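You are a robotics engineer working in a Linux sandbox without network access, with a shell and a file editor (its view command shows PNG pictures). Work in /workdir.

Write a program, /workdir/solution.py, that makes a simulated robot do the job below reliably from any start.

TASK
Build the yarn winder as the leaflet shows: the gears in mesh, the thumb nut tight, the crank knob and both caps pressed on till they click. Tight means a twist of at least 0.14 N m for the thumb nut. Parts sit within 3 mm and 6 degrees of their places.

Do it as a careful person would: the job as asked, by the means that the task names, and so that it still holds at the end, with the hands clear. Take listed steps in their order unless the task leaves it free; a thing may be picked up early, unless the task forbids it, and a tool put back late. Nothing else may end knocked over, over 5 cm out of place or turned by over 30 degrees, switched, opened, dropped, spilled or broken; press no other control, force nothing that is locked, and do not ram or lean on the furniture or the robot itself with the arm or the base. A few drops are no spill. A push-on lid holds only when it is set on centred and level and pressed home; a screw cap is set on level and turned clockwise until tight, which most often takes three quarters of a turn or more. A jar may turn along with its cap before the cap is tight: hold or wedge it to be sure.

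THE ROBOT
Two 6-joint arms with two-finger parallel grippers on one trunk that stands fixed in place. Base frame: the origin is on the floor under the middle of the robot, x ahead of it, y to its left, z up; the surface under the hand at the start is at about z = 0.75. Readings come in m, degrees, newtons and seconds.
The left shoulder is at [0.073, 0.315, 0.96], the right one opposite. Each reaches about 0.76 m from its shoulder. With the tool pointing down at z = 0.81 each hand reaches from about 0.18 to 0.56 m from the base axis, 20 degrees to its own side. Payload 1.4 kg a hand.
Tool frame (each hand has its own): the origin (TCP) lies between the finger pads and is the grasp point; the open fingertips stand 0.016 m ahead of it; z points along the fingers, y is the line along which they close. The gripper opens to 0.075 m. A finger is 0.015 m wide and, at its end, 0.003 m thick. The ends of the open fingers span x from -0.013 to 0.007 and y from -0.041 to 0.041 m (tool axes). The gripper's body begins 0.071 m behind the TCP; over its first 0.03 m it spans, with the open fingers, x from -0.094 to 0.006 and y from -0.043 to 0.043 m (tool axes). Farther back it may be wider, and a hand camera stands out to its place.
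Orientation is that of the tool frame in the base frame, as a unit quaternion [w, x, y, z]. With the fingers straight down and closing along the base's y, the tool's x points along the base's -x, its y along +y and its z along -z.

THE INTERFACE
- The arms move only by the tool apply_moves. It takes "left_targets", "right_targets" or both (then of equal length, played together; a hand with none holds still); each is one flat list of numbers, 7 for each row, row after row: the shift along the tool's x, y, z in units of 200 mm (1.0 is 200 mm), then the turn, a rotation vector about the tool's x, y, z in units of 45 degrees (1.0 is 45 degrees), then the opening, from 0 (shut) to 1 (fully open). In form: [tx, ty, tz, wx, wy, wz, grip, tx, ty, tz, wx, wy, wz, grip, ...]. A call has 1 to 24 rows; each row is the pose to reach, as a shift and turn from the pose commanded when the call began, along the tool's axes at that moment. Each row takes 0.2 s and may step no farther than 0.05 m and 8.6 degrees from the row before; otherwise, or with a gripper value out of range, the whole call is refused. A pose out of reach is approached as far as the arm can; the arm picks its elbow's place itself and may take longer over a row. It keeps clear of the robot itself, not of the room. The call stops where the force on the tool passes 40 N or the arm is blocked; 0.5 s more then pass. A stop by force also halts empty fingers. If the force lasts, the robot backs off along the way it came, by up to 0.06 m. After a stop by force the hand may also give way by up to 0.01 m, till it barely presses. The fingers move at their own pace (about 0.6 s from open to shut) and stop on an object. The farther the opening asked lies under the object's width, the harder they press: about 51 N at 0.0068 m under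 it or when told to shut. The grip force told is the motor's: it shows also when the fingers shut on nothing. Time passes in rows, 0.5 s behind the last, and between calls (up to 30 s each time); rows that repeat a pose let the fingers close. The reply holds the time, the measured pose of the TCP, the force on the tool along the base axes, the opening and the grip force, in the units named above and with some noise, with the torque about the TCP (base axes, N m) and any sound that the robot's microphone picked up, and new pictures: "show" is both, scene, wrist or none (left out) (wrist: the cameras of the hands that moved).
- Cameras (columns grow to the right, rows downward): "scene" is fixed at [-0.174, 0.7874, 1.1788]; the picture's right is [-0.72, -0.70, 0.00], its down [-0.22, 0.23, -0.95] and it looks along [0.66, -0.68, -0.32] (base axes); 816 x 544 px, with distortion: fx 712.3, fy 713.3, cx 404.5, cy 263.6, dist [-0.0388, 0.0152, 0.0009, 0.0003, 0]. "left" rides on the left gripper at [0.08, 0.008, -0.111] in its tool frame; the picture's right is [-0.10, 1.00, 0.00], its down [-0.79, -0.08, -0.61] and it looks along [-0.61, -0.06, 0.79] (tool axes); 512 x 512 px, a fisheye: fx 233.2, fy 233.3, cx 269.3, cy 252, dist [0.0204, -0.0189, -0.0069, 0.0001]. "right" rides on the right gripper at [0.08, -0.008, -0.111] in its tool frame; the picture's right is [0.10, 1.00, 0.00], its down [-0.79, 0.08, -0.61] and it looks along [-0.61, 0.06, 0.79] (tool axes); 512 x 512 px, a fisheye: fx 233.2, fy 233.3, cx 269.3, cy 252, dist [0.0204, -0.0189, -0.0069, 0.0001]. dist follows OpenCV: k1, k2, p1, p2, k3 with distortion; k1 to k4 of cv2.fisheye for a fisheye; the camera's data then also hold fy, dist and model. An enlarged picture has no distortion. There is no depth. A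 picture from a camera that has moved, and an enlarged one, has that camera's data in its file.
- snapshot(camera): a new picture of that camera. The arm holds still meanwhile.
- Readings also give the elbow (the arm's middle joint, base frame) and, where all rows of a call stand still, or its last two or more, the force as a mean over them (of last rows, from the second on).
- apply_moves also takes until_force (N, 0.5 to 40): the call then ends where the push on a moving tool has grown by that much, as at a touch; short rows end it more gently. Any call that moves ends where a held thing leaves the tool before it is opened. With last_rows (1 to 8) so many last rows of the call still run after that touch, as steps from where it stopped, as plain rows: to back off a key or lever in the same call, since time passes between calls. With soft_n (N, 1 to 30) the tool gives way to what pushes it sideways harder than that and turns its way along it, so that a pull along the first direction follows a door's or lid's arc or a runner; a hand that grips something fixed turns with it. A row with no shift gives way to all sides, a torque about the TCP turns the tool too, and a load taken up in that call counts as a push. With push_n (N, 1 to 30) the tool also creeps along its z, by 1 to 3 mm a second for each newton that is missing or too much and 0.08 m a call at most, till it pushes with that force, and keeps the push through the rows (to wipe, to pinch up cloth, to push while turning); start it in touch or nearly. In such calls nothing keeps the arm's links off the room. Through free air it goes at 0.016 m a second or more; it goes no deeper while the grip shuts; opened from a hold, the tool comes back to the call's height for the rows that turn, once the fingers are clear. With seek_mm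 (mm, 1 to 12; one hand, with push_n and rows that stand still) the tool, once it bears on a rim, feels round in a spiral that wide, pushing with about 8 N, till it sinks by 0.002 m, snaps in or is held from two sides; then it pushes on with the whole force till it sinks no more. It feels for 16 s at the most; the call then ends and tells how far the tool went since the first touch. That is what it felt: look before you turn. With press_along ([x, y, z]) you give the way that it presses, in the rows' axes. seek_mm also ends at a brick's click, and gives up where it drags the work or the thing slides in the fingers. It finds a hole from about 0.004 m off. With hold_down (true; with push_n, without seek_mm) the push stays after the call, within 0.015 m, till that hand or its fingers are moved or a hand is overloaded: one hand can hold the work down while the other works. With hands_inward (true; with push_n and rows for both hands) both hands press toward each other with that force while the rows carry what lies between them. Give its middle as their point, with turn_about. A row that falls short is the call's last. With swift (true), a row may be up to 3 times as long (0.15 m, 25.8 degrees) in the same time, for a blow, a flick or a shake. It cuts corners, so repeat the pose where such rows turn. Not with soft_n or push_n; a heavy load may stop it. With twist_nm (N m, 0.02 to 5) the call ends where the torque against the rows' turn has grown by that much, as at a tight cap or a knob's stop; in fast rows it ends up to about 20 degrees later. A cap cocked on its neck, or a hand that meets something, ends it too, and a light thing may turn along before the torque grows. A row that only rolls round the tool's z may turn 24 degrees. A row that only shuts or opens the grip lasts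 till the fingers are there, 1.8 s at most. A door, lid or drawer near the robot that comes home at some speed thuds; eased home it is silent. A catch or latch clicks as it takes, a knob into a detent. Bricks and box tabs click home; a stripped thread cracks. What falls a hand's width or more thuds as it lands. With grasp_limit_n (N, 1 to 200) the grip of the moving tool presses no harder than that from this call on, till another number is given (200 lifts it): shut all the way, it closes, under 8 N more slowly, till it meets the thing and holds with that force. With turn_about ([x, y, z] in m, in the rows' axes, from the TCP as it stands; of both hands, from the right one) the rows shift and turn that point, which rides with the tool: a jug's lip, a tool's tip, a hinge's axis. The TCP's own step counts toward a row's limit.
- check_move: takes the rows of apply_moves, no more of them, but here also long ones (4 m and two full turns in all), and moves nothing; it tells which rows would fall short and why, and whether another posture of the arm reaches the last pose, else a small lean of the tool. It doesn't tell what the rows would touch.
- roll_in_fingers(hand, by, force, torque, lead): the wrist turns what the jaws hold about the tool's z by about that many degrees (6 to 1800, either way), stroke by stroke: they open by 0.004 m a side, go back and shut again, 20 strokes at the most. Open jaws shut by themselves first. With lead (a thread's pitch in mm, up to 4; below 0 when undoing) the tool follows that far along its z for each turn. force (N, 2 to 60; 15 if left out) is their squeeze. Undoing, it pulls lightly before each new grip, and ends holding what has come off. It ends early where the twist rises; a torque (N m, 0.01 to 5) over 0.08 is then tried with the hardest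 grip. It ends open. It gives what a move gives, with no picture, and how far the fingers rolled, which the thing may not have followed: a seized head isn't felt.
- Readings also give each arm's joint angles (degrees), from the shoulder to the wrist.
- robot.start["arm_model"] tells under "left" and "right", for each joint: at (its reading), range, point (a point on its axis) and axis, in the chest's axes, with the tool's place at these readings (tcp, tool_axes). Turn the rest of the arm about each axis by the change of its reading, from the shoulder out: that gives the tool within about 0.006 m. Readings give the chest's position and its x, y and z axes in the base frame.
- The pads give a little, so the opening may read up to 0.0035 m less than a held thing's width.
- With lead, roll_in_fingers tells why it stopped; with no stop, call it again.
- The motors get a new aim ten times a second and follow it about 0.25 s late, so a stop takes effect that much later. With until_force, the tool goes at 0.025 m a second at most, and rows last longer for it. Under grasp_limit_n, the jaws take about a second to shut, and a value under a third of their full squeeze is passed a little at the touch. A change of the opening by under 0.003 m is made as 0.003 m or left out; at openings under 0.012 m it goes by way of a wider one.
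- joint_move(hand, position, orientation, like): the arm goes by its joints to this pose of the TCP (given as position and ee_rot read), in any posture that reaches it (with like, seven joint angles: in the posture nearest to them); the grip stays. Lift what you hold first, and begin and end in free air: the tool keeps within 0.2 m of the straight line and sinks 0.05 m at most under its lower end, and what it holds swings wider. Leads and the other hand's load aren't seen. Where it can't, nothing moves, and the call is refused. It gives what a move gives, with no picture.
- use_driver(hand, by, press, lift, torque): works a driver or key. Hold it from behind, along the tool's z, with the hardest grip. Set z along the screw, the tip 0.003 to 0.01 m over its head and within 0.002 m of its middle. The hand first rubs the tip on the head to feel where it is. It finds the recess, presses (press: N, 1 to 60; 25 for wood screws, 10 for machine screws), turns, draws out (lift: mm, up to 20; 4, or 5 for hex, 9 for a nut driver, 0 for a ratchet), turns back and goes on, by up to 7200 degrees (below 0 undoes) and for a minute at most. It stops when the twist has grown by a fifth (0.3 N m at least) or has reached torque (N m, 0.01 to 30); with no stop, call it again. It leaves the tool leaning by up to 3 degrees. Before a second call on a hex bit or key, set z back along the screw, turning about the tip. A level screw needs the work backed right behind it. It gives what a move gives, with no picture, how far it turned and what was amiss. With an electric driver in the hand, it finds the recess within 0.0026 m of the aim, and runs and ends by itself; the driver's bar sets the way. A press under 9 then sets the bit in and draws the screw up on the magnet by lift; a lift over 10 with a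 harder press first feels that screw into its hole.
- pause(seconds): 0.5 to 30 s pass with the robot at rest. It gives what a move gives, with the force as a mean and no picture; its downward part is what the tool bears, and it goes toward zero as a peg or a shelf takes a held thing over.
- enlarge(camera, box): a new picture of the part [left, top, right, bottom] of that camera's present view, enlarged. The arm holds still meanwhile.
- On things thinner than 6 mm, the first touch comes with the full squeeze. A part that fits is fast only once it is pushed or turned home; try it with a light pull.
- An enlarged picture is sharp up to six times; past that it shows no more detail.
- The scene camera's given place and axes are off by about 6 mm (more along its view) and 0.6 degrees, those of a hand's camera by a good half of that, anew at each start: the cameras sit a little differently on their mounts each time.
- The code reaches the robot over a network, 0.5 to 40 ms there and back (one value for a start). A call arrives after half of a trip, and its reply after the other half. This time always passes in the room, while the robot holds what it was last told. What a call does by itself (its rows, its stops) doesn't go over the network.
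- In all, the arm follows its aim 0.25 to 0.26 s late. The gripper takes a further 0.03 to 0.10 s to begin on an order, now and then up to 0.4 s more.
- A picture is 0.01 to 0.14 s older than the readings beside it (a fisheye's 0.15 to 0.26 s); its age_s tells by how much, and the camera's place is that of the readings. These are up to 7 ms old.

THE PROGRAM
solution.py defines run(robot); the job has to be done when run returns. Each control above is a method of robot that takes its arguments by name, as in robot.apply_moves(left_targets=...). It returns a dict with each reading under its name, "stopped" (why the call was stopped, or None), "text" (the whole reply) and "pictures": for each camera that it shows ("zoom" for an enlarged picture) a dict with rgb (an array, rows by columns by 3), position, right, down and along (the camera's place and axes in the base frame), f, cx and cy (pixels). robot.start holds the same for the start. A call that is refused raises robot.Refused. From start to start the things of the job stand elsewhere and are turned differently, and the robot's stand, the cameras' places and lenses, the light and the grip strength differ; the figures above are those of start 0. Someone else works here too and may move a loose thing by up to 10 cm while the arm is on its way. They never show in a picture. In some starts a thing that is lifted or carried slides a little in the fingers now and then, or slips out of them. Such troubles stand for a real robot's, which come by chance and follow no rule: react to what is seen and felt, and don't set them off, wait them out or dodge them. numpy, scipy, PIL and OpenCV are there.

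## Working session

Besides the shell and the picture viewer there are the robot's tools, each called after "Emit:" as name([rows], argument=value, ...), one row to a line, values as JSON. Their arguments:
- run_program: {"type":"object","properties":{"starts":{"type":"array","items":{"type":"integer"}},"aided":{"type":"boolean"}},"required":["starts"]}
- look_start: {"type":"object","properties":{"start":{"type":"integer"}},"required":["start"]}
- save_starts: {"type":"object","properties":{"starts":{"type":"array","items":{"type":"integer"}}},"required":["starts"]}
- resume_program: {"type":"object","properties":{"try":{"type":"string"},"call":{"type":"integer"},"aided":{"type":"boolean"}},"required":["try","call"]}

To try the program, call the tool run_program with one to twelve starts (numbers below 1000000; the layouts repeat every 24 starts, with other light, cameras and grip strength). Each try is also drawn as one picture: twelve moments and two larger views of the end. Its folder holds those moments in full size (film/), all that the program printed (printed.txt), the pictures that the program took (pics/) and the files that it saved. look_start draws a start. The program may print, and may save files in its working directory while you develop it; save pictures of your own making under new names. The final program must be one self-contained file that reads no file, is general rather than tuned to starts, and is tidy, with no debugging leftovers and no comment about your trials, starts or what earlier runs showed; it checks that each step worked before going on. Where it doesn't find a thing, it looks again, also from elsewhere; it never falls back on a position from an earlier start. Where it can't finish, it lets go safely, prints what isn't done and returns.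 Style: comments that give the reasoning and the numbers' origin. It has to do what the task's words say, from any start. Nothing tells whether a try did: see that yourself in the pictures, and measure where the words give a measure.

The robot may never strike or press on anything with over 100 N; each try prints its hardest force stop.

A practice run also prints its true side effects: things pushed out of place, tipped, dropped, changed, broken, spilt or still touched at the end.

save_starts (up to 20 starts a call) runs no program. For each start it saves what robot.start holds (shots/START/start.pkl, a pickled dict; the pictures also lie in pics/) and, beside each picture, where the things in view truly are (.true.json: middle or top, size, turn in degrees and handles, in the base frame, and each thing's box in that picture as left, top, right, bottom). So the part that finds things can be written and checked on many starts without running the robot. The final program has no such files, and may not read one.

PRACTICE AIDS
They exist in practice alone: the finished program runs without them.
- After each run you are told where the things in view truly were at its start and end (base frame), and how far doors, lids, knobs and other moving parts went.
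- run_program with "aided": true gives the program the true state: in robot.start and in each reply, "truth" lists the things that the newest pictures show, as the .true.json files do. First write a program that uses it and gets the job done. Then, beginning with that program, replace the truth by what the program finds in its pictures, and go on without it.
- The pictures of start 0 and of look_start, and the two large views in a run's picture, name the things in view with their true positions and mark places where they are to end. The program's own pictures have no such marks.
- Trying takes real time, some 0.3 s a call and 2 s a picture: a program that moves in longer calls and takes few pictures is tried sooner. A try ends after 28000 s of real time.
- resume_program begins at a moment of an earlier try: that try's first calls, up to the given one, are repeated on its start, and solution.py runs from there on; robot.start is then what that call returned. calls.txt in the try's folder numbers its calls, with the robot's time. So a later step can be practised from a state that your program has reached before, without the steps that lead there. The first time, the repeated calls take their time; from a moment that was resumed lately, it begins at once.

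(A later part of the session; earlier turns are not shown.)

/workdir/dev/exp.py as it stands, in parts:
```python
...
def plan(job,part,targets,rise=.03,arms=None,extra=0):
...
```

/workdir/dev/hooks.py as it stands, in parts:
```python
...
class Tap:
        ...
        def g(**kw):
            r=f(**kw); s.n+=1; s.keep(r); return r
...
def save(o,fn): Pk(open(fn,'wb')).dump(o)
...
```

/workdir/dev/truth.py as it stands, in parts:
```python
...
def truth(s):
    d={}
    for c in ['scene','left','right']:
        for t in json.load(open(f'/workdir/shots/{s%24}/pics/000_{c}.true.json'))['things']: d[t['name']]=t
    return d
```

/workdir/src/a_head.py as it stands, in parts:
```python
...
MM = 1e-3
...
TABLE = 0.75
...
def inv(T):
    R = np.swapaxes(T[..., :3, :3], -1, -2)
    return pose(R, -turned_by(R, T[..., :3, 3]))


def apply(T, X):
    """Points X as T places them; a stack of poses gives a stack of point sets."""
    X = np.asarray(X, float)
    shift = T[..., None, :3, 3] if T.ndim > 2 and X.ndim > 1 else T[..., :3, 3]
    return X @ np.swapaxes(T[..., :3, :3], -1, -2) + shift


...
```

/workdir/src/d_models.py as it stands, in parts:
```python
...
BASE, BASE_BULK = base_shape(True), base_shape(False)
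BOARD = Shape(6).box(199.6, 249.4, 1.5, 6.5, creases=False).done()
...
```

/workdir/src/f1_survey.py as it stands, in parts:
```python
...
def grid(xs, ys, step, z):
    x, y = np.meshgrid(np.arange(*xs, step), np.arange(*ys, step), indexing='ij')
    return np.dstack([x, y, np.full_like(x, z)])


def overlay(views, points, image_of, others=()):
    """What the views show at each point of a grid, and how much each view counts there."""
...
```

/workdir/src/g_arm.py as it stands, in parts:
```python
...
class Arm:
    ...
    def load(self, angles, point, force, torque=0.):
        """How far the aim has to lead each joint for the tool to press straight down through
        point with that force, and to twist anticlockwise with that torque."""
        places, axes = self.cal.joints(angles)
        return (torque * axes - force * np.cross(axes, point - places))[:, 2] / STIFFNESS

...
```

```bash
cd /workdir && cat src/j_job.py dev/hooks.py dev/env.py dev/exp.py dev/p1.py dev/build.py dev/truth.py dev/mksv.py dev/t.py dev/mont.py
```

```text
# ---------------------------------------------------------------- the job

SURVEY = [  # for the left hand: x, y, z, heading, lean, sideways lean
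    (.42, .42, .98, 15, 10, 0), (.48, .30, .97, 0, 25, 0), (.36, .24, .97, -10, 0, 20), (.36, .16, .97, -70, 10, 0),
    (.45, .06, .97, -30, 15, 0), (.40, .10, .97, 20, 15, 0), (.44, .16, .96, -20, 35, -15), (.33, .10, .97, -35, 5, 0)]
PARK = (.28, .47, 1., 30, 5, 0)
HOVER = 35 * MM  # how far above a grasp the hand stops to look


def station(arm, x, y, z, heading, lean, side):
    return pose(tool_axes(arm.side * heading * DEG, lean * DEG, arm.side * side * DEG), (x, arm.side * y, z))


def corners(shape, T):
    return apply(T, list(itertools.product(*zip(shape.low, shape.high))))


def level(T):
    """The pose turned upright by the least turn."""
    return pose(turn_onto(T[:3, 2], EZ) @ T[:3, :3], T[:3, 3])


def fit_spin(part, T, views, spread, others=(), frame=None):
    """Fit a part whose turn about its own axis is not known: its teeth or flats, then its pin."""
    starts = [0] if not part.pitch else np.arange(-.5, .5, part.pitch / part.repeat / 2) * part.repeat
    fits = [part.model.fit(T @ spin(angle), views, spread, others, frame) for angle in starts]
    T, share = max(fits, key=lambda found: found[1])
    if part is LARGE:
        T = max(T @ spin(np.arange(36) * part.pitch), key=lambda S: pin_seen(S, views, others))
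    return T, share


def pin_seen(T, views, others):
    """Evidence for the large gear's pin: its edges, and steel where the red disc would show."""
    total = 0
    for view in views:
        edges = Edges(view, PIN_SHAPE, T, [*others, (HUB, T)])
        if len(edges.u) > 4:
            total += edges.rate(T[None], 'red', .4 * MM, 60)[0][0] / 30
        local, points = inv(view.pose) @ T, np.array([(*PIN, z) for z in range(11, 24)]) * MM
        eye = inv(local)[:3, 3]
        on_disc = norm((eye + (points - eye) * (eye[2] - 10 * MM) / (eye[2] - points[:, 2:]))[:, :2]) < 41 * MM
        X = apply(local, points)
        clear = on_disc & view.inside(view.pixel(X)) & ~view.hidden(X, [*others, (HUB, T)])
        total += (clear * (.8 - view.sample(likeness(view, 'red'), view.pixel(X)))).sum() / 5
    return total


class Job:
    def __init__(self, robot):
        self.robot = robot
        self.arms = [Arm(robot, name) for name in ('left', 'right')]
        self.fixtures, self.furniture = [], [(PLATFORM, pose())]
        self.places = {}   # where each loose part lies
        self.mounted = {}  # the parts on the base, in its frame

    def placed(self):
        return {**self.places, **{part: self.base.pose @ T for part, T in self.mounted.items()}}

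    def obstacles(self, without=None):
        return ([(fixture.bulk, fixture.pose) for fixture in self.fixtures] + self.furniture
                + [(part.bulk, T) for part, T in self.placed().items() if part is not without])

    def blinds(self, arm, without=None):
        """What may hide something from an arm's camera."""
        things = [(part.bulk, T) for part, T in self.placed().items() if part is not without]
        if arm.part and arm.part is not without:
            things.append((arm.part.bulk, arm.tool @ arm.hold))
        return things + [(fixture.bulk, fixture.pose) for fixture in self.fixtures if fixture is not without]

    def assembly(self):
        """A model of the base with all that is on it."""
        def others(part):
            return [(other.bulk, T) for other, T in self.mounted.items() if other is not part]
        return Model(BASE, 'wood', others(None), [(part.shape, T, part.colour, others(part)) for part, T in self.mounted.items()])

    def survey(self):
        views = []
        for arm in self.arms:
            arm.follow([station(arm, *PARK)], .035)
        for arm in self.arms:
            arm.grip, own, mounts = 0, [], []
            for where in SURVEY:
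                arm.descend(station(arm, *where), 10 * MM, step=.035)
                own.append(arm.snapshot())
                mounts.append(untwist(inv(arm.read) @ own[-1].told))
            arm.grip = .4
            arm.follow([station(arm, *PARK)], .035, rest=3)
            arm.cal.mount = arm.cal.eye = twist(np.mean(mounts, 0))
            arm.white = np.median([unit(table_colour(view)) for view in own], 0)
            for view in own:
                view.white = arm.white
            views.append(own)
        self.fixtures, quality = calibrate(self.arms, views)
        self.base = self.fixtures[0]
        for arm in self.arms:
            arm.measure_eye()
        self.views = views[0] + views[1]
        return quality

    def move(self, arm, goal, rise=10 * MM):
        """Bring a hand to a pose in free air, with the other one parked."""
        for other in self.arms:
            if other is not arm and norm((other.tool - station(other, *PARK))[:3, 3]) > .08:
                other.travel(station(other, *PARK), self.obstacles())
        arm.travel(shifted(goal, rise * EZ), self.obstacles())
        arm.descend(goal, rise)

    def sight_base(self, arm, spot):
        """Look at the base around a spot. The arm's error differs from pose to pose by a few
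        millimetres, so only what is measured in one and the same pose fits together."""
        spot = apply(self.base.pose, spot)
        views = [arm.enlarge(spot + size * np.array(list(itertools.product((-1, 1), repeat=3)))) for size in (.025, .075)]
        prior = shifted(level(self.base.pose), (TABLE - self.base.pose[2, 3]) * EZ)
        held = [(arm.part.bulk, arm.tool @ arm.hold)] if arm.part else []
        others = held + [(part.bulk, T) for part, T in self.places.items()]
        T, share = self.assembly().fit(prior, views, within((3, 3, 1.5), (.15, .15, 1)), others, pose(p=spot))
        say(' base', (apply(T @ inv(self.base.pose), spot) - spot) * 1e3, rotvec(T[:3, :3] @ prior[:3, :3].T) / DEG, share); shot(views[0], BASE, T)  #DBG
        if share < .45:
            raise Trouble('the base is not where it was')
        self.base.pose = T
        return views

    def sight_mounted(self, arm, part, views, lift=.3):
        """Measure a part on the base; its axle is known, its turn and perhaps its height are not."""
        T = self.base.pose @ self.mounted[part]
        T, share = fit_spin(part, T, views, within((.4, .4, lift), (.5, .5, max(1, part.pitch / DEG / 5))), self.blinds(arm, part))
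        say(' mounted', part.name, mm(inv(self.base.pose @ self.mounted[part]) @ T), share); shot(views[0], part.shape, T)  #DBG
        return inv(self.base.pose) @ T, share

    def sight_held(self, arm, spread):
        """Measure how the part sits in the fingers."""
        part = arm.part
        view = arm.enlarge(corners(part.bulk, arm.tool @ arm.hold))
        tool = view.pose @ inv(arm.cal.eye)
        T, share = part.model.fit(tool @ arm.hold, [view], spread, frame=tool @ pose(p=PAD))
        say(' held', mm(inv(tool) @ T @ inv(arm.hold)), share); shot(view, part.shape, T)  #DBG
        arm.hold = inv(tool) @ T
        return share

    def take(self, arm, part, hold, width):
        arm.grip = (width + JAW_ROOM) / GRIP_MAX
        T = self.places[part]
        self.move(arm, shifted(T @ hold, HOVER * EZ))
        view = arm.enlarge(corners(part.bulk, T))
        seen, share = fit_spin(part, T, [view], within(2.5, (1, 1, 3)), self.blinds(arm, part))
        say(' lies', mm(inv(T) @ seen), share); shot(view, part.shape, seen)  #DBG
        if part not in (NUT, PLATE, TALL, LOW):
            hold = inv(seen) @ shifted(T @ hold, (seen - T)[:3, 3])
        goal = seen @ hold
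        arm.arrive(goal, 1.5 * MM, HOVER)
        arm.set_grip(0)
        say(' gripped', (arm.tool - goal)[:3, 3] * 1e3, arm.opening * 1e3, width * 1e3)  #DBG
        arm.part, arm.hold = part, inv(arm.tool) @ seen
        del self.places[part]
        arm.glide(shifted(goal, HOVER * EZ), rest=2)
        self.sight_held(arm, within((1.5, 1, 1.5), (1, 2, 3)))

    def peck(self, arm, seat, entry):
        """Dab the part on its peg, each time at the likeliest spot that is left, until it sinks."""
        over = seat @ pose(p=(entry - 1 * MM) * EZ)
        cells = grid((-.005, .0051), (-.005, .0051), .25 * MM, 0)
        # The camera judges distance less well than direction.
        along = unit((arm.tool @ arm.cal.eye - seat)[:3, 3] * [1, 1, 0])
        belief = (1 + ((cells @ along / 1.1e-3) ** 2 + (cells @ np.cross(along, EZ) / .6e-3) ** 2) / 4) ** -3
        trim = np.zeros(3)
        for _ in range(16):
            spot = cells.reshape(-1, 3)[cv2.GaussianBlur(belief, (0, 0), 2).argmax()]
            arm.descend(shifted(over @ inv(arm.hold), spot + trim), 9 * MM, over[:3, 3], 2)
            off = (arm.tool @ arm.hold - over)[:3, 3]
            say('   peck along/side/z', np.array([off @ along, off @ np.cross(along, EZ), off[2] + .001]) * 1e3, said(arm))  #DBG
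            if off[2] < -1.8 * MM:
                return shifted(seat, spot)
            trim -= .8 * (off - spot) * [1, 1, 0]
            belief *= 1 - .9 * np.exp(-(norm((cells - off)[..., :2]) / .8e-3) ** 4)
        raise Trouble('the %s does not find its place' % arm.part.name)
import sys,pickle,time,os,glob; sys.path.insert(0,'/workdir/dev')
np.set_printoptions(precision=2,suppress=True,linewidth=200)
class Tap:
    "counts calls, keeps the newest truth"
    def __init__(s,robot): s.r=robot; s.start=robot.start; s.Refused=robot.Refused; s.n=0; s.truth={}; s.keep(robot.start); s.t0=time.time(); s.time=0
    def keep(s,r):
        s.time=r.get('time',getattr(s,'time',0))
        t=r.get('truth') or []
        if isinstance(t,dict): t=[x for v in t.values() for x in (v['things'] if isinstance(v,dict) else v if isinstance(v,list) else [])]
        for x in t: s.truth[x['name']]=x
    def __getattr__(s,k):
        f=getattr(s.r,k)
        def g(**kw):
            r=f(**kw); s.n+=1; s.keep(r); return r
        return g
def gauge(job,d):
    "true frame -> my frame"
    A=np.array([f.pose[:2,3] for f in job.fixtures[:3]]); B=np.array([d[k]['centre'][:2] for k in('yarn winder base','gear board','cone board')])
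    a=(A-A.mean(0))@[1,1j]; b=(B-B.mean(0))@[1,1j]
    return inv(pose(p=np.r_[B.mean(0),0])@spin(np.angle((b*a.conj()).sum()))@pose(p=-np.r_[A.mean(0),0]))
class Pk(pickle.Pickler):
    def persistent_id(s,o):
        if isinstance(o,Tap): return 'robot'
        if isinstance(o,Part): return o.name
        if isinstance(o,Shape):
            for k,v in globals().items():
                if v is o and k.isupper(): return k
            for p in PARTS:
                if p.shape is o: return p.name+':shape'
                if p.bulk is o: return p.name+':bulk'
    def reducer_override(s,o):
        if isinstance(o,View): return (_view,({k:v for k,v in o.__dict__.items() if k not in('fields','colour')},))
        if type(o).__name__ in('Job','Arm','Fixture','Calibration','Chain','Shape') : return (_make,(type(o).__name__,),o.__dict__)
        if o is _view or o is _make: return (_glob,(o.__name__,))
        return NotImplemented
def _view(d):
    v=View.__new__(View); v.__dict__.update(d); v.prepare(); return v
def _make(k): return globals()[k].__new__(globals()[k])
import devglob; devglob.G=globals(); _glob=devglob.glob_
def save(o,fn): Pk(open(fn,'wb')).dump(o)
def load(fn,robot=None):
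    u=pickle.Unpickler(open(fn,'rb'))
    def pl(k):
        if k=='robot': return robot
        if k in globals(): return globals()[k]
        n,_,a=k.partition(':'); p=[p for p in PARTS if p.name==n][0]; return getattr(p,a) if a else p
    u.persistent_load=pl; return u.load()
def mm(T): return np.r_[T[:3,3]*1e3,rotvec(T[:3,:3])/DEG]
def checkpoint(job,tag=''): save(job,f'job{job.robot.n}.pkl'); print('[checkpoint',job.robot.n,tag,round(job.robot.time),'s]')
def resume(robot,fn):
    robot=Tap(robot); job=load('/workdir/runs/'+fn,robot); robot.n=int(fn.split('job')[1][:-4]); return job

PICS=[]
def say(*a): print(*[round(float(x),2) if isinstance(x,(float,np.floating)) else x for x in a])
def said(arm): return ' | '.join(l for l in arm.reply['text'].split('\n') if not l.startswith(('left','right','chest','time')))
def draw(view,items,scale=2,gamma=.7,others=(),im=None,col=None):
    if im is None: im=cv2.resize((255*(view.rgb/255.)**gamma).astype(np.uint8),None,fx=scale,fy=scale,interpolation=cv2.INTER_CUBIC)
    for sh,T in items:
        m=Edges(view,sh,T,others)
        for p,o in zip(m.u,m.outline): cv2.circle(im,tuple(int(x) for x in np.round((p+.5)*scale-.5)),1,col or ((0,255,0) if o else (0,255,255)),-1)
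    return im
def shot(view,shape,T):
    im=draw(view,[(shape,T)],1)[::-1,::-1]; PICS.append(cv2.resize(im,(400,400),interpolation=cv2.INTER_AREA))
def finish(cols=4,size=400,last=8):
    from mont import mont
    if PICS:
        mont(PICS[-last:],cols=cols,size=size); os.makedirs('ov',exist_ok=True)
        for k,p in enumerate(PICS): cv2.imwrite(f'ov/{k:03}.jpg',p[...,::-1])
import sys,glob,pickle,time; sys.path.insert(0,'/workdir/dev')
for _f in sorted(glob.glob('/workdir/src/*.py')): exec(compile(open(_f).read(),_f,'exec'))
from mont import mont
from truth import truth
np.set_printoptions(precision=4,suppress=True,linewidth=160)
def readpose(r,h):
    w,x,y,z=r[h+'_ee_rot']; return pose(Rotation.from_quat([x,y,z,w]).as_matrix(),r[h+'_position'])
exec(open('/workdir/dev/hooks.py').read())
import json
from PIL import Image
def runview(run,k,arm,opening):
    f=sorted(glob.glob(f'/workdir/runs/{run}/pics/*.png'))[k]; d=json.load(open(f[:-3]+'json')); d['rgb']=np.array(Image.open(f).convert('RGB')); arm.opening=opening
    return arm.view(d)
def start_aided(robot):
    robot=Tap(robot); job=Job(robot); print('survey',job.survey()); d=robot.truth; G=gauge(job,d); job.true={}
    for p in PARTS:
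        t=d[p.name]; c=apply(G,t['centre']); job.true[p]=(c,t['yaw'],t['tilt'])
        job.places[p]=G@spin(t['yaw']*DEG,t['centre'])@pose(p=(0,0,-t['size'][2]/2))
    t=d.get('yarn winder leaflet')
    if t: job.furniture.append((LEAFLET,G@spin((t['yaw']+90)*DEG,(*t['centre'][:2],TABLE))))
    else: print('no leaflet')
    return job
def plan(job,part,targets,rise=.03,arms=None,extra=0):
    best=(np.inf,)
    for arm in arms or job.arms:
        ob=job.obstacles(part); take=hold_costs(arm,part,job.places[part],ob,.04)
        for Q in targets:
            put=hold_costs(arm,part,Q,ob,rise); tot=take.min(2)+put.min(2)+extra; g,l,k=np.unravel_index(tot.argmin(),tot.shape)
            if tot.min()<best[0]:
                i,j=(c[g,l,:,k].argmin()*part.kinds+k for c in(take,put)); best=(tot.min(),arm,part.holds[g,l,i],part.holds[g,l,j],Q,part.widths[g]); info=(arm.name,g,LEANS[l]/DEG,take[g,l,:,k].min(),put[g,l,:,k].min())
    print('plan',part.name,info); return best[1:]
def mesh(TA,na,at,nb):
    al=np.arctan2(*(at-TA)[1::-1,3]); a=(al-yaw_of(TA))*na/2/np.pi
    return spin(al+np.pi-(.5-a)*2*np.pi/nb,at[:3,3])

def seat_of(at,z,turn=0): return spin(turn*DEG,np.r_[at,z]*MM)
def where(arm,Q): return mm(inv(Q)@arm.tool@arm.hold)
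def press(arm,Q,z,forces,turn=0):
    T=Q@spin(turn*DEG,z*MM*EZ)@inv(arm.hold)
    for F in forces: arm.press(T,Q[:3,3],F); say('   press',F,where(arm,Q),arm.force,said(arm))
def release(job,arm,S,w,rise=.045):
    part=arm.part; arm.set_grip(w+JAW_ROOM); arm.part=None; arm.glide(shifted(arm.tool,rise*EZ),step=.012,rest=2); job.mounted[part]=S
    views=job.sight_base(arm,S[:3,3]+part.height/2*EZ); T,q=job.sight_mounted(arm,part,views[:1] if part not in (LARGE,CONE,TALL,PLATE) else views[1:],4); job.mounted[part]=spin(yaw_of(T),S[:3,3])
def bring(job,part,seats,entry,**kw):
    B=job.base.pose; arm,h0,h1,Q,w=plan(job,part,[B@S for S in seats],(entry+16)*MM,**kw); job.take(arm,part,h0,w)
    want=Q@h1; Q=min((Q@spin(a) for a in np.arange(0,6.28,{SMALL:30*DEG,LARGE:.05}.get(part,part.period) or .05)),key=lambda S:norm(rotvec((inv(want)@S@inv(arm.hold))[:3,:3]))); S=inv(B)@Q
    job.move(arm,Q@pose(p=(entry+6)*MM*EZ)@inv(arm.hold)); job.sight_held(arm,within(.7,1)); job.sight_base(arm,S[:3,3]+entry*MM*EZ*(entry<50))
    return arm,S,job.peck(arm,job.base.pose@S,entry*MM),w
exec(open('/workdir/dev/exp.py').read())
def run(robot):
    job=resume(robot,'022_start3/job366.pkl'); robot=job.robot; arm=job.arms[0]
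    try:
        Q,a,z=load('/workdir/runs/022_start3/nut.pkl'); arm.press(arm.tool,Q[:3,3],0); arm.part=NUT; release(job,arm,seat_of(THREADED,46),.027)
        arm,S,Q,w=bring(job,AXLE_CAP,[seat_of(SHORT,42)],8.1); checkpoint(job); press(arm,Q,2,[3,6,10,14,18,22,26,30,0]); job.sight_held(arm,within(1.5,3)); release(job,arm,S,w); checkpoint(job)
    finally: finish()
import glob,sys
def source(): return '\n\n'.join(open(f).read() for f in sorted(glob.glob('/workdir/src/*.py')))
if __name__=='__main__':
    s=source()
    if len(sys.argv)>1 and sys.argv[1]!='final': s+='\n\nexec(open("/workdir/dev/hooks.py").read())\n'+open(sys.argv[1]).read()
    else: s=''.join(l for l in s.splitlines(True) if not l.rstrip().endswith('#DBG'))
    open('/workdir/solution.py','w').write(s); print(len(s.splitlines()),'lines')
import json,numpy as np
def truth(s):
    d={}
    for c in ['scene','left','right']:
        for t in json.load(open(f'/workdir/shots/{s%24}/pics/000_{c}.true.json'))['things']: d[t['name']]=t
    return d
exec(open('/workdir/dev/env.py').read())
class Dummy:
    def __init__(s,start): s.start=start
for n in list(range(12))+[17]:
    f=glob.glob(f'runs/00[67]_start{n}/log.pkl')[0]; start,log,fing=pickle.load(open(f,'rb'))[:3]
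    job=Job(Dummy(start)); views=[]
    for arm in job.arms:
        own=[];mounts=[]
        for h,r,pic in [(l['hand'],l['r'],l['pic']) for l in log]:
            if h==arm.name: arm.note(r); own.append(arm.view(pic)); mounts.append(untwist(inv(arm.read)@own[-1].told))
        arm.cal.mount=arm.cal.eye=twist(np.mean(mounts,0)); arm.white=np.median([unit(table_colour(v)) for v in own],0)
        for v in own: v.white=arm.white
        views.append(own)
    job.fixtures,q=calibrate(job.arms,views); job.base=job.fixtures[0]; job.views=views[0]+views[1]; job.robot=None
    for arm in job.arms: arm.robot=None; arm.reply=None; arm.cal.eye=arm.cal.mount@twist(arm.cal.x[18:])
    print(n,round(q,2),end='; ',flush=True); save(job,f'dev/sv{n}.pkl')
exec(open('/workdir/dev/env.py').read())
ims=[]
for n in list(range(12))+[17]:
    job=load(f'dev/sv{n}.pkl'); t0=time.time(); T=find_leaflet(job.views); G=gauge(job,truth(n)); t=truth(n).get('yarn winder leaflet')
    print(n,mm(inv(G)@T)[[0,1,5]],t and (t['centre'],t['yaw']),round(Model(SHEET,'white').agreement(T@SHEET_AT,job.views),2),round(time.time()-t0,1))
    if n in(0,4,11,17):
        v=min(job.views,key=lambda v:angle_between(v.pose[:3,2],(T@SHEET_AT-v.pose)[:3,3])); im=draw(v,[(SHEET,T@SHEET_AT)],2); ims.append(im[::-1,::-1][:600,100:900])
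Image.fromarray(np.vstack([np.hstack(ims[:2]),np.hstack(ims[2:])])).save('m0.png')
from PIL import Image, ImageDraw
import numpy as np
def mont(ims,fn='/workdir/m0.png',cols=4,size=400,labels=None,gamma=1.0):
    rows=(len(ims)+cols-1)//cols
    M=Image.new('RGB',(cols*size,rows*size))
    for i,a in enumerate(ims):
        if isinstance(a,str): a=np.array(Image.open(a).convert('RGB'))
        if gamma!=1: a=(255*(a/255.)**gamma).astype(np.uint8)
        im=Image.fromarray(a); s=size/max(im.size); im=im.resize((int(im.size[0]*s),int(im.size[1]*s)),Image.LANCZOS)
        if labels: ImageDraw.Draw(im).text((3,3),str(labels[i]),fill=(255,255,0))
        M.paste(im,((i%cols)*size,(i//cols)*size))
    M.save(fn)
```

View /workdir/start0/pics/000_scene.png

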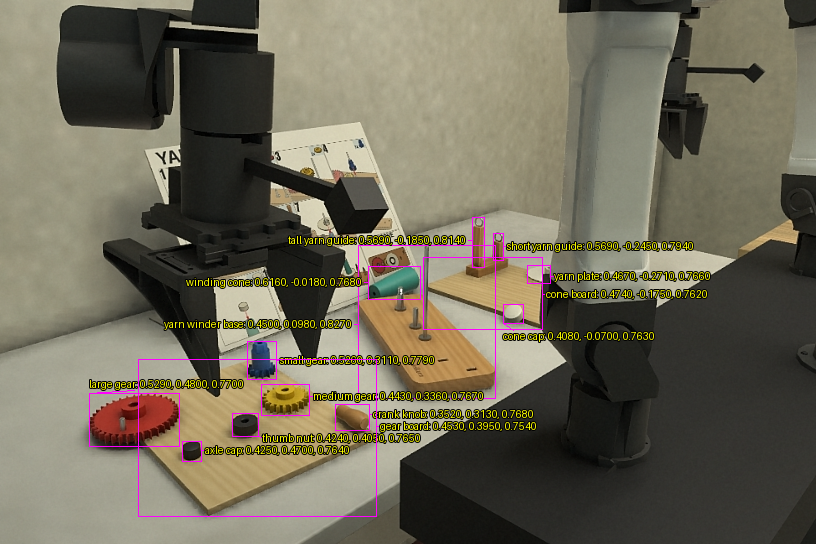

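View /workdir/m0.png

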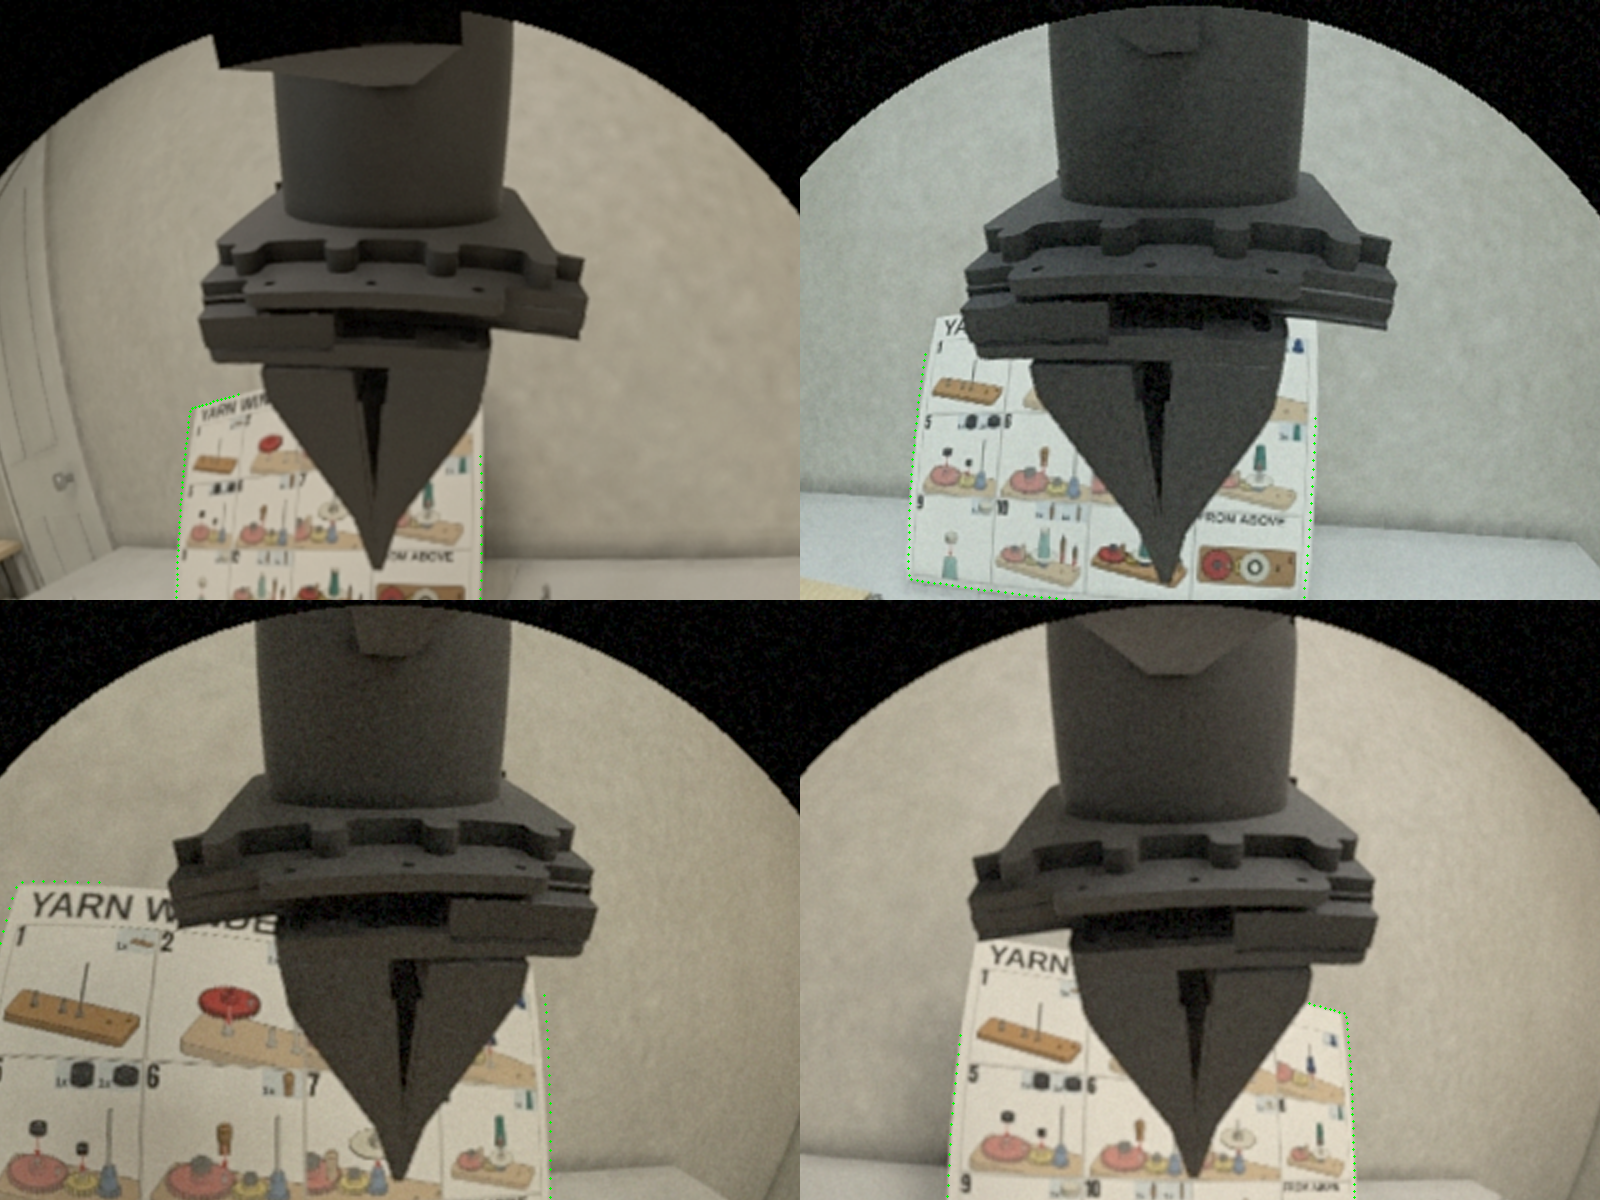

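```bash
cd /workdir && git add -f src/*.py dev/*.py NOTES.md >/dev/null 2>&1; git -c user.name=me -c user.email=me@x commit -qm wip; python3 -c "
import sys; sys.path.insert(0,'dev')
from truth import truth
for k,t in truth(0).items(): print(k,{a:b for a,b in t.items() if a not in('name','box')})
"
```

```text
yarn winder base {'centre': [0.45, 0.098, 0.827], 'size': [0.29, 0.11, 0.154], 'yaw': 152.0, 'tilt': 0, 'foot_top_z': [0.75, 0.904]}
large gear {'centre': [0.529, 0.48, 0.77], 'size': [0.094, 0.094, 0.024], 'yaw': 134.0, 'tilt': 0, 'foot_top_z': [0.758, 0.782]}
medium gear {'centre': [0.443, 0.336, 0.767], 'size': [0.054, 0.054, 0.018], 'yaw': -95.0, 'tilt': 0, 'foot_top_z': [0.758, 0.776]}
small gear {'centre': [0.526, 0.311, 0.779], 'size': [0.034, 0.034, 0.042], 'yaw': 89.0, 'tilt': 0, 'foot_top_z': [0.758, 0.8]}
yarn plate {'centre': [0.467, -0.271, 0.766], 'size': [0.09, 0.09, 0.016], 'yaw': -132.0, 'tilt': 0, 'foot_top_z': [0.758, 0.774]}
winding cone {'centre': [0.616, -0.018, 0.768], 'size': [0.042, 0.042, 0.085], 'yaw': -1.0, 'tilt': 94, 'foot_top_z': [0.741, 0.794]}
tall yarn guide {'centre': [0.569, -0.185, 0.814], 'size': [0.012, 0.019, 0.104], 'yaw': -90.0, 'tilt': 0, 'foot_top_z': [0.762, 0.866]}
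short yarn guide {'centre': [0.569, -0.245, 0.794], 'size': [0.012, 0.019, 0.064], 'yaw': -90.0, 'tilt': 0, 'foot_top_z': [0.762, 0.826]}
thumb nut {'centre': [0.424, 0.405, 0.765], 'size': [0.028, 0.028, 0.014], 'yaw': 128.0, 'tilt': 0, 'foot_top_z': [0.758, 0.772]}
axle cap {'centre': [0.425, 0.47, 0.764], 'size': [0.018, 0.018, 0.013], 'yaw': -125.0, 'tilt': 0, 'foot_top_z': [0.758, 0.771]}
crank knob {'centre': [0.352, 0.313, 0.768], 'size': [0.02, 0.02, 0.043], 'yaw': -5.0, 'tilt': 86, 'foot_top_z': [0.756, 0.779]}
cone cap {'centre': [0.408, -0.07, 0.763], 'size': [0.028, 0.028, 0.013], 'yaw': -102.0, 'tilt': 33, 'foot_top_z': [0.749, 0.777]}
cone board {'centre': [0.474, -0.175, 0.762], 'size': [0.2, 0.25, 0.024], 'yaw': -90.0, 'tilt': 0, 'foot_top_z': [0.75, 0.774]}
gear board {'centre': [0.453, 0.395, 0.754], 'size': [0.2, 0.25, 0.008], 'yaw': -95.0, 'tilt': 0, 'foot_top_z': [0.75, 0.758]}bash: git: command not found
```

```bash
cd /workdir && mkdir -p bak && cp -r src bak/src_c5 && export OMP_NUM_THREADS=1 && cat > dev/t.py <<'E'
exec(open('/workdir/dev/env.py').read())
def ground(points, fixtures):
    z=np.full(points.shape[:-1],TABLE-1*MM)
    for f in fixtures:
        top={id(BASE):19.5,id(BOARD):6.8}[id(f.shape)]*MM
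        inside=(abs(apply(inv(f.pose),points)[...,:2])<f.bulk.high[:2]).all(-1)
        z[inside]=np.maximum(z[inside],TABLE+top)
    return z
ims=[]
for n in (0,5,9,17):
    job=load(f'dev/sv{n}.pkl'); t0=time.time()
    P=grid((.2,.72),(-.62,.62),2.5*MM,0); P[...,2]=ground(P,job.fixtures)+8*MM
    def im(v):
        rgb=v.rgb.astype(np.float32)*np.float32(v.white.mean()/v.white); g=rgb.mean(2); return rgb/np.percentile(g[g>15],75)
    val,w=overlay(job.views,P,im,[(f.bulk,f.pose) for f in job.fixtures[:1]])
    w=w**2; plan=(val*w[...,None]).sum(0)/(w.sum(0)[...,None]+1e-3); print(time.time()-t0)
    ims.append(cv2.resize((plan[::-1,::-1]*200).clip(0,255).astype(np.uint8),None,fx=1.6,fy=1.6,interpolation=cv2.INTER_CUBIC))
Image.fromarray(np.vstack([np.hstack(ims[:2]),np.hstack(ims[2:])])).save('m0.png')
E
python3 dev/t.py
```

```text
1.133803129196167
1.0561866760253906
1.0212485790252686
0.9566380977630615
```

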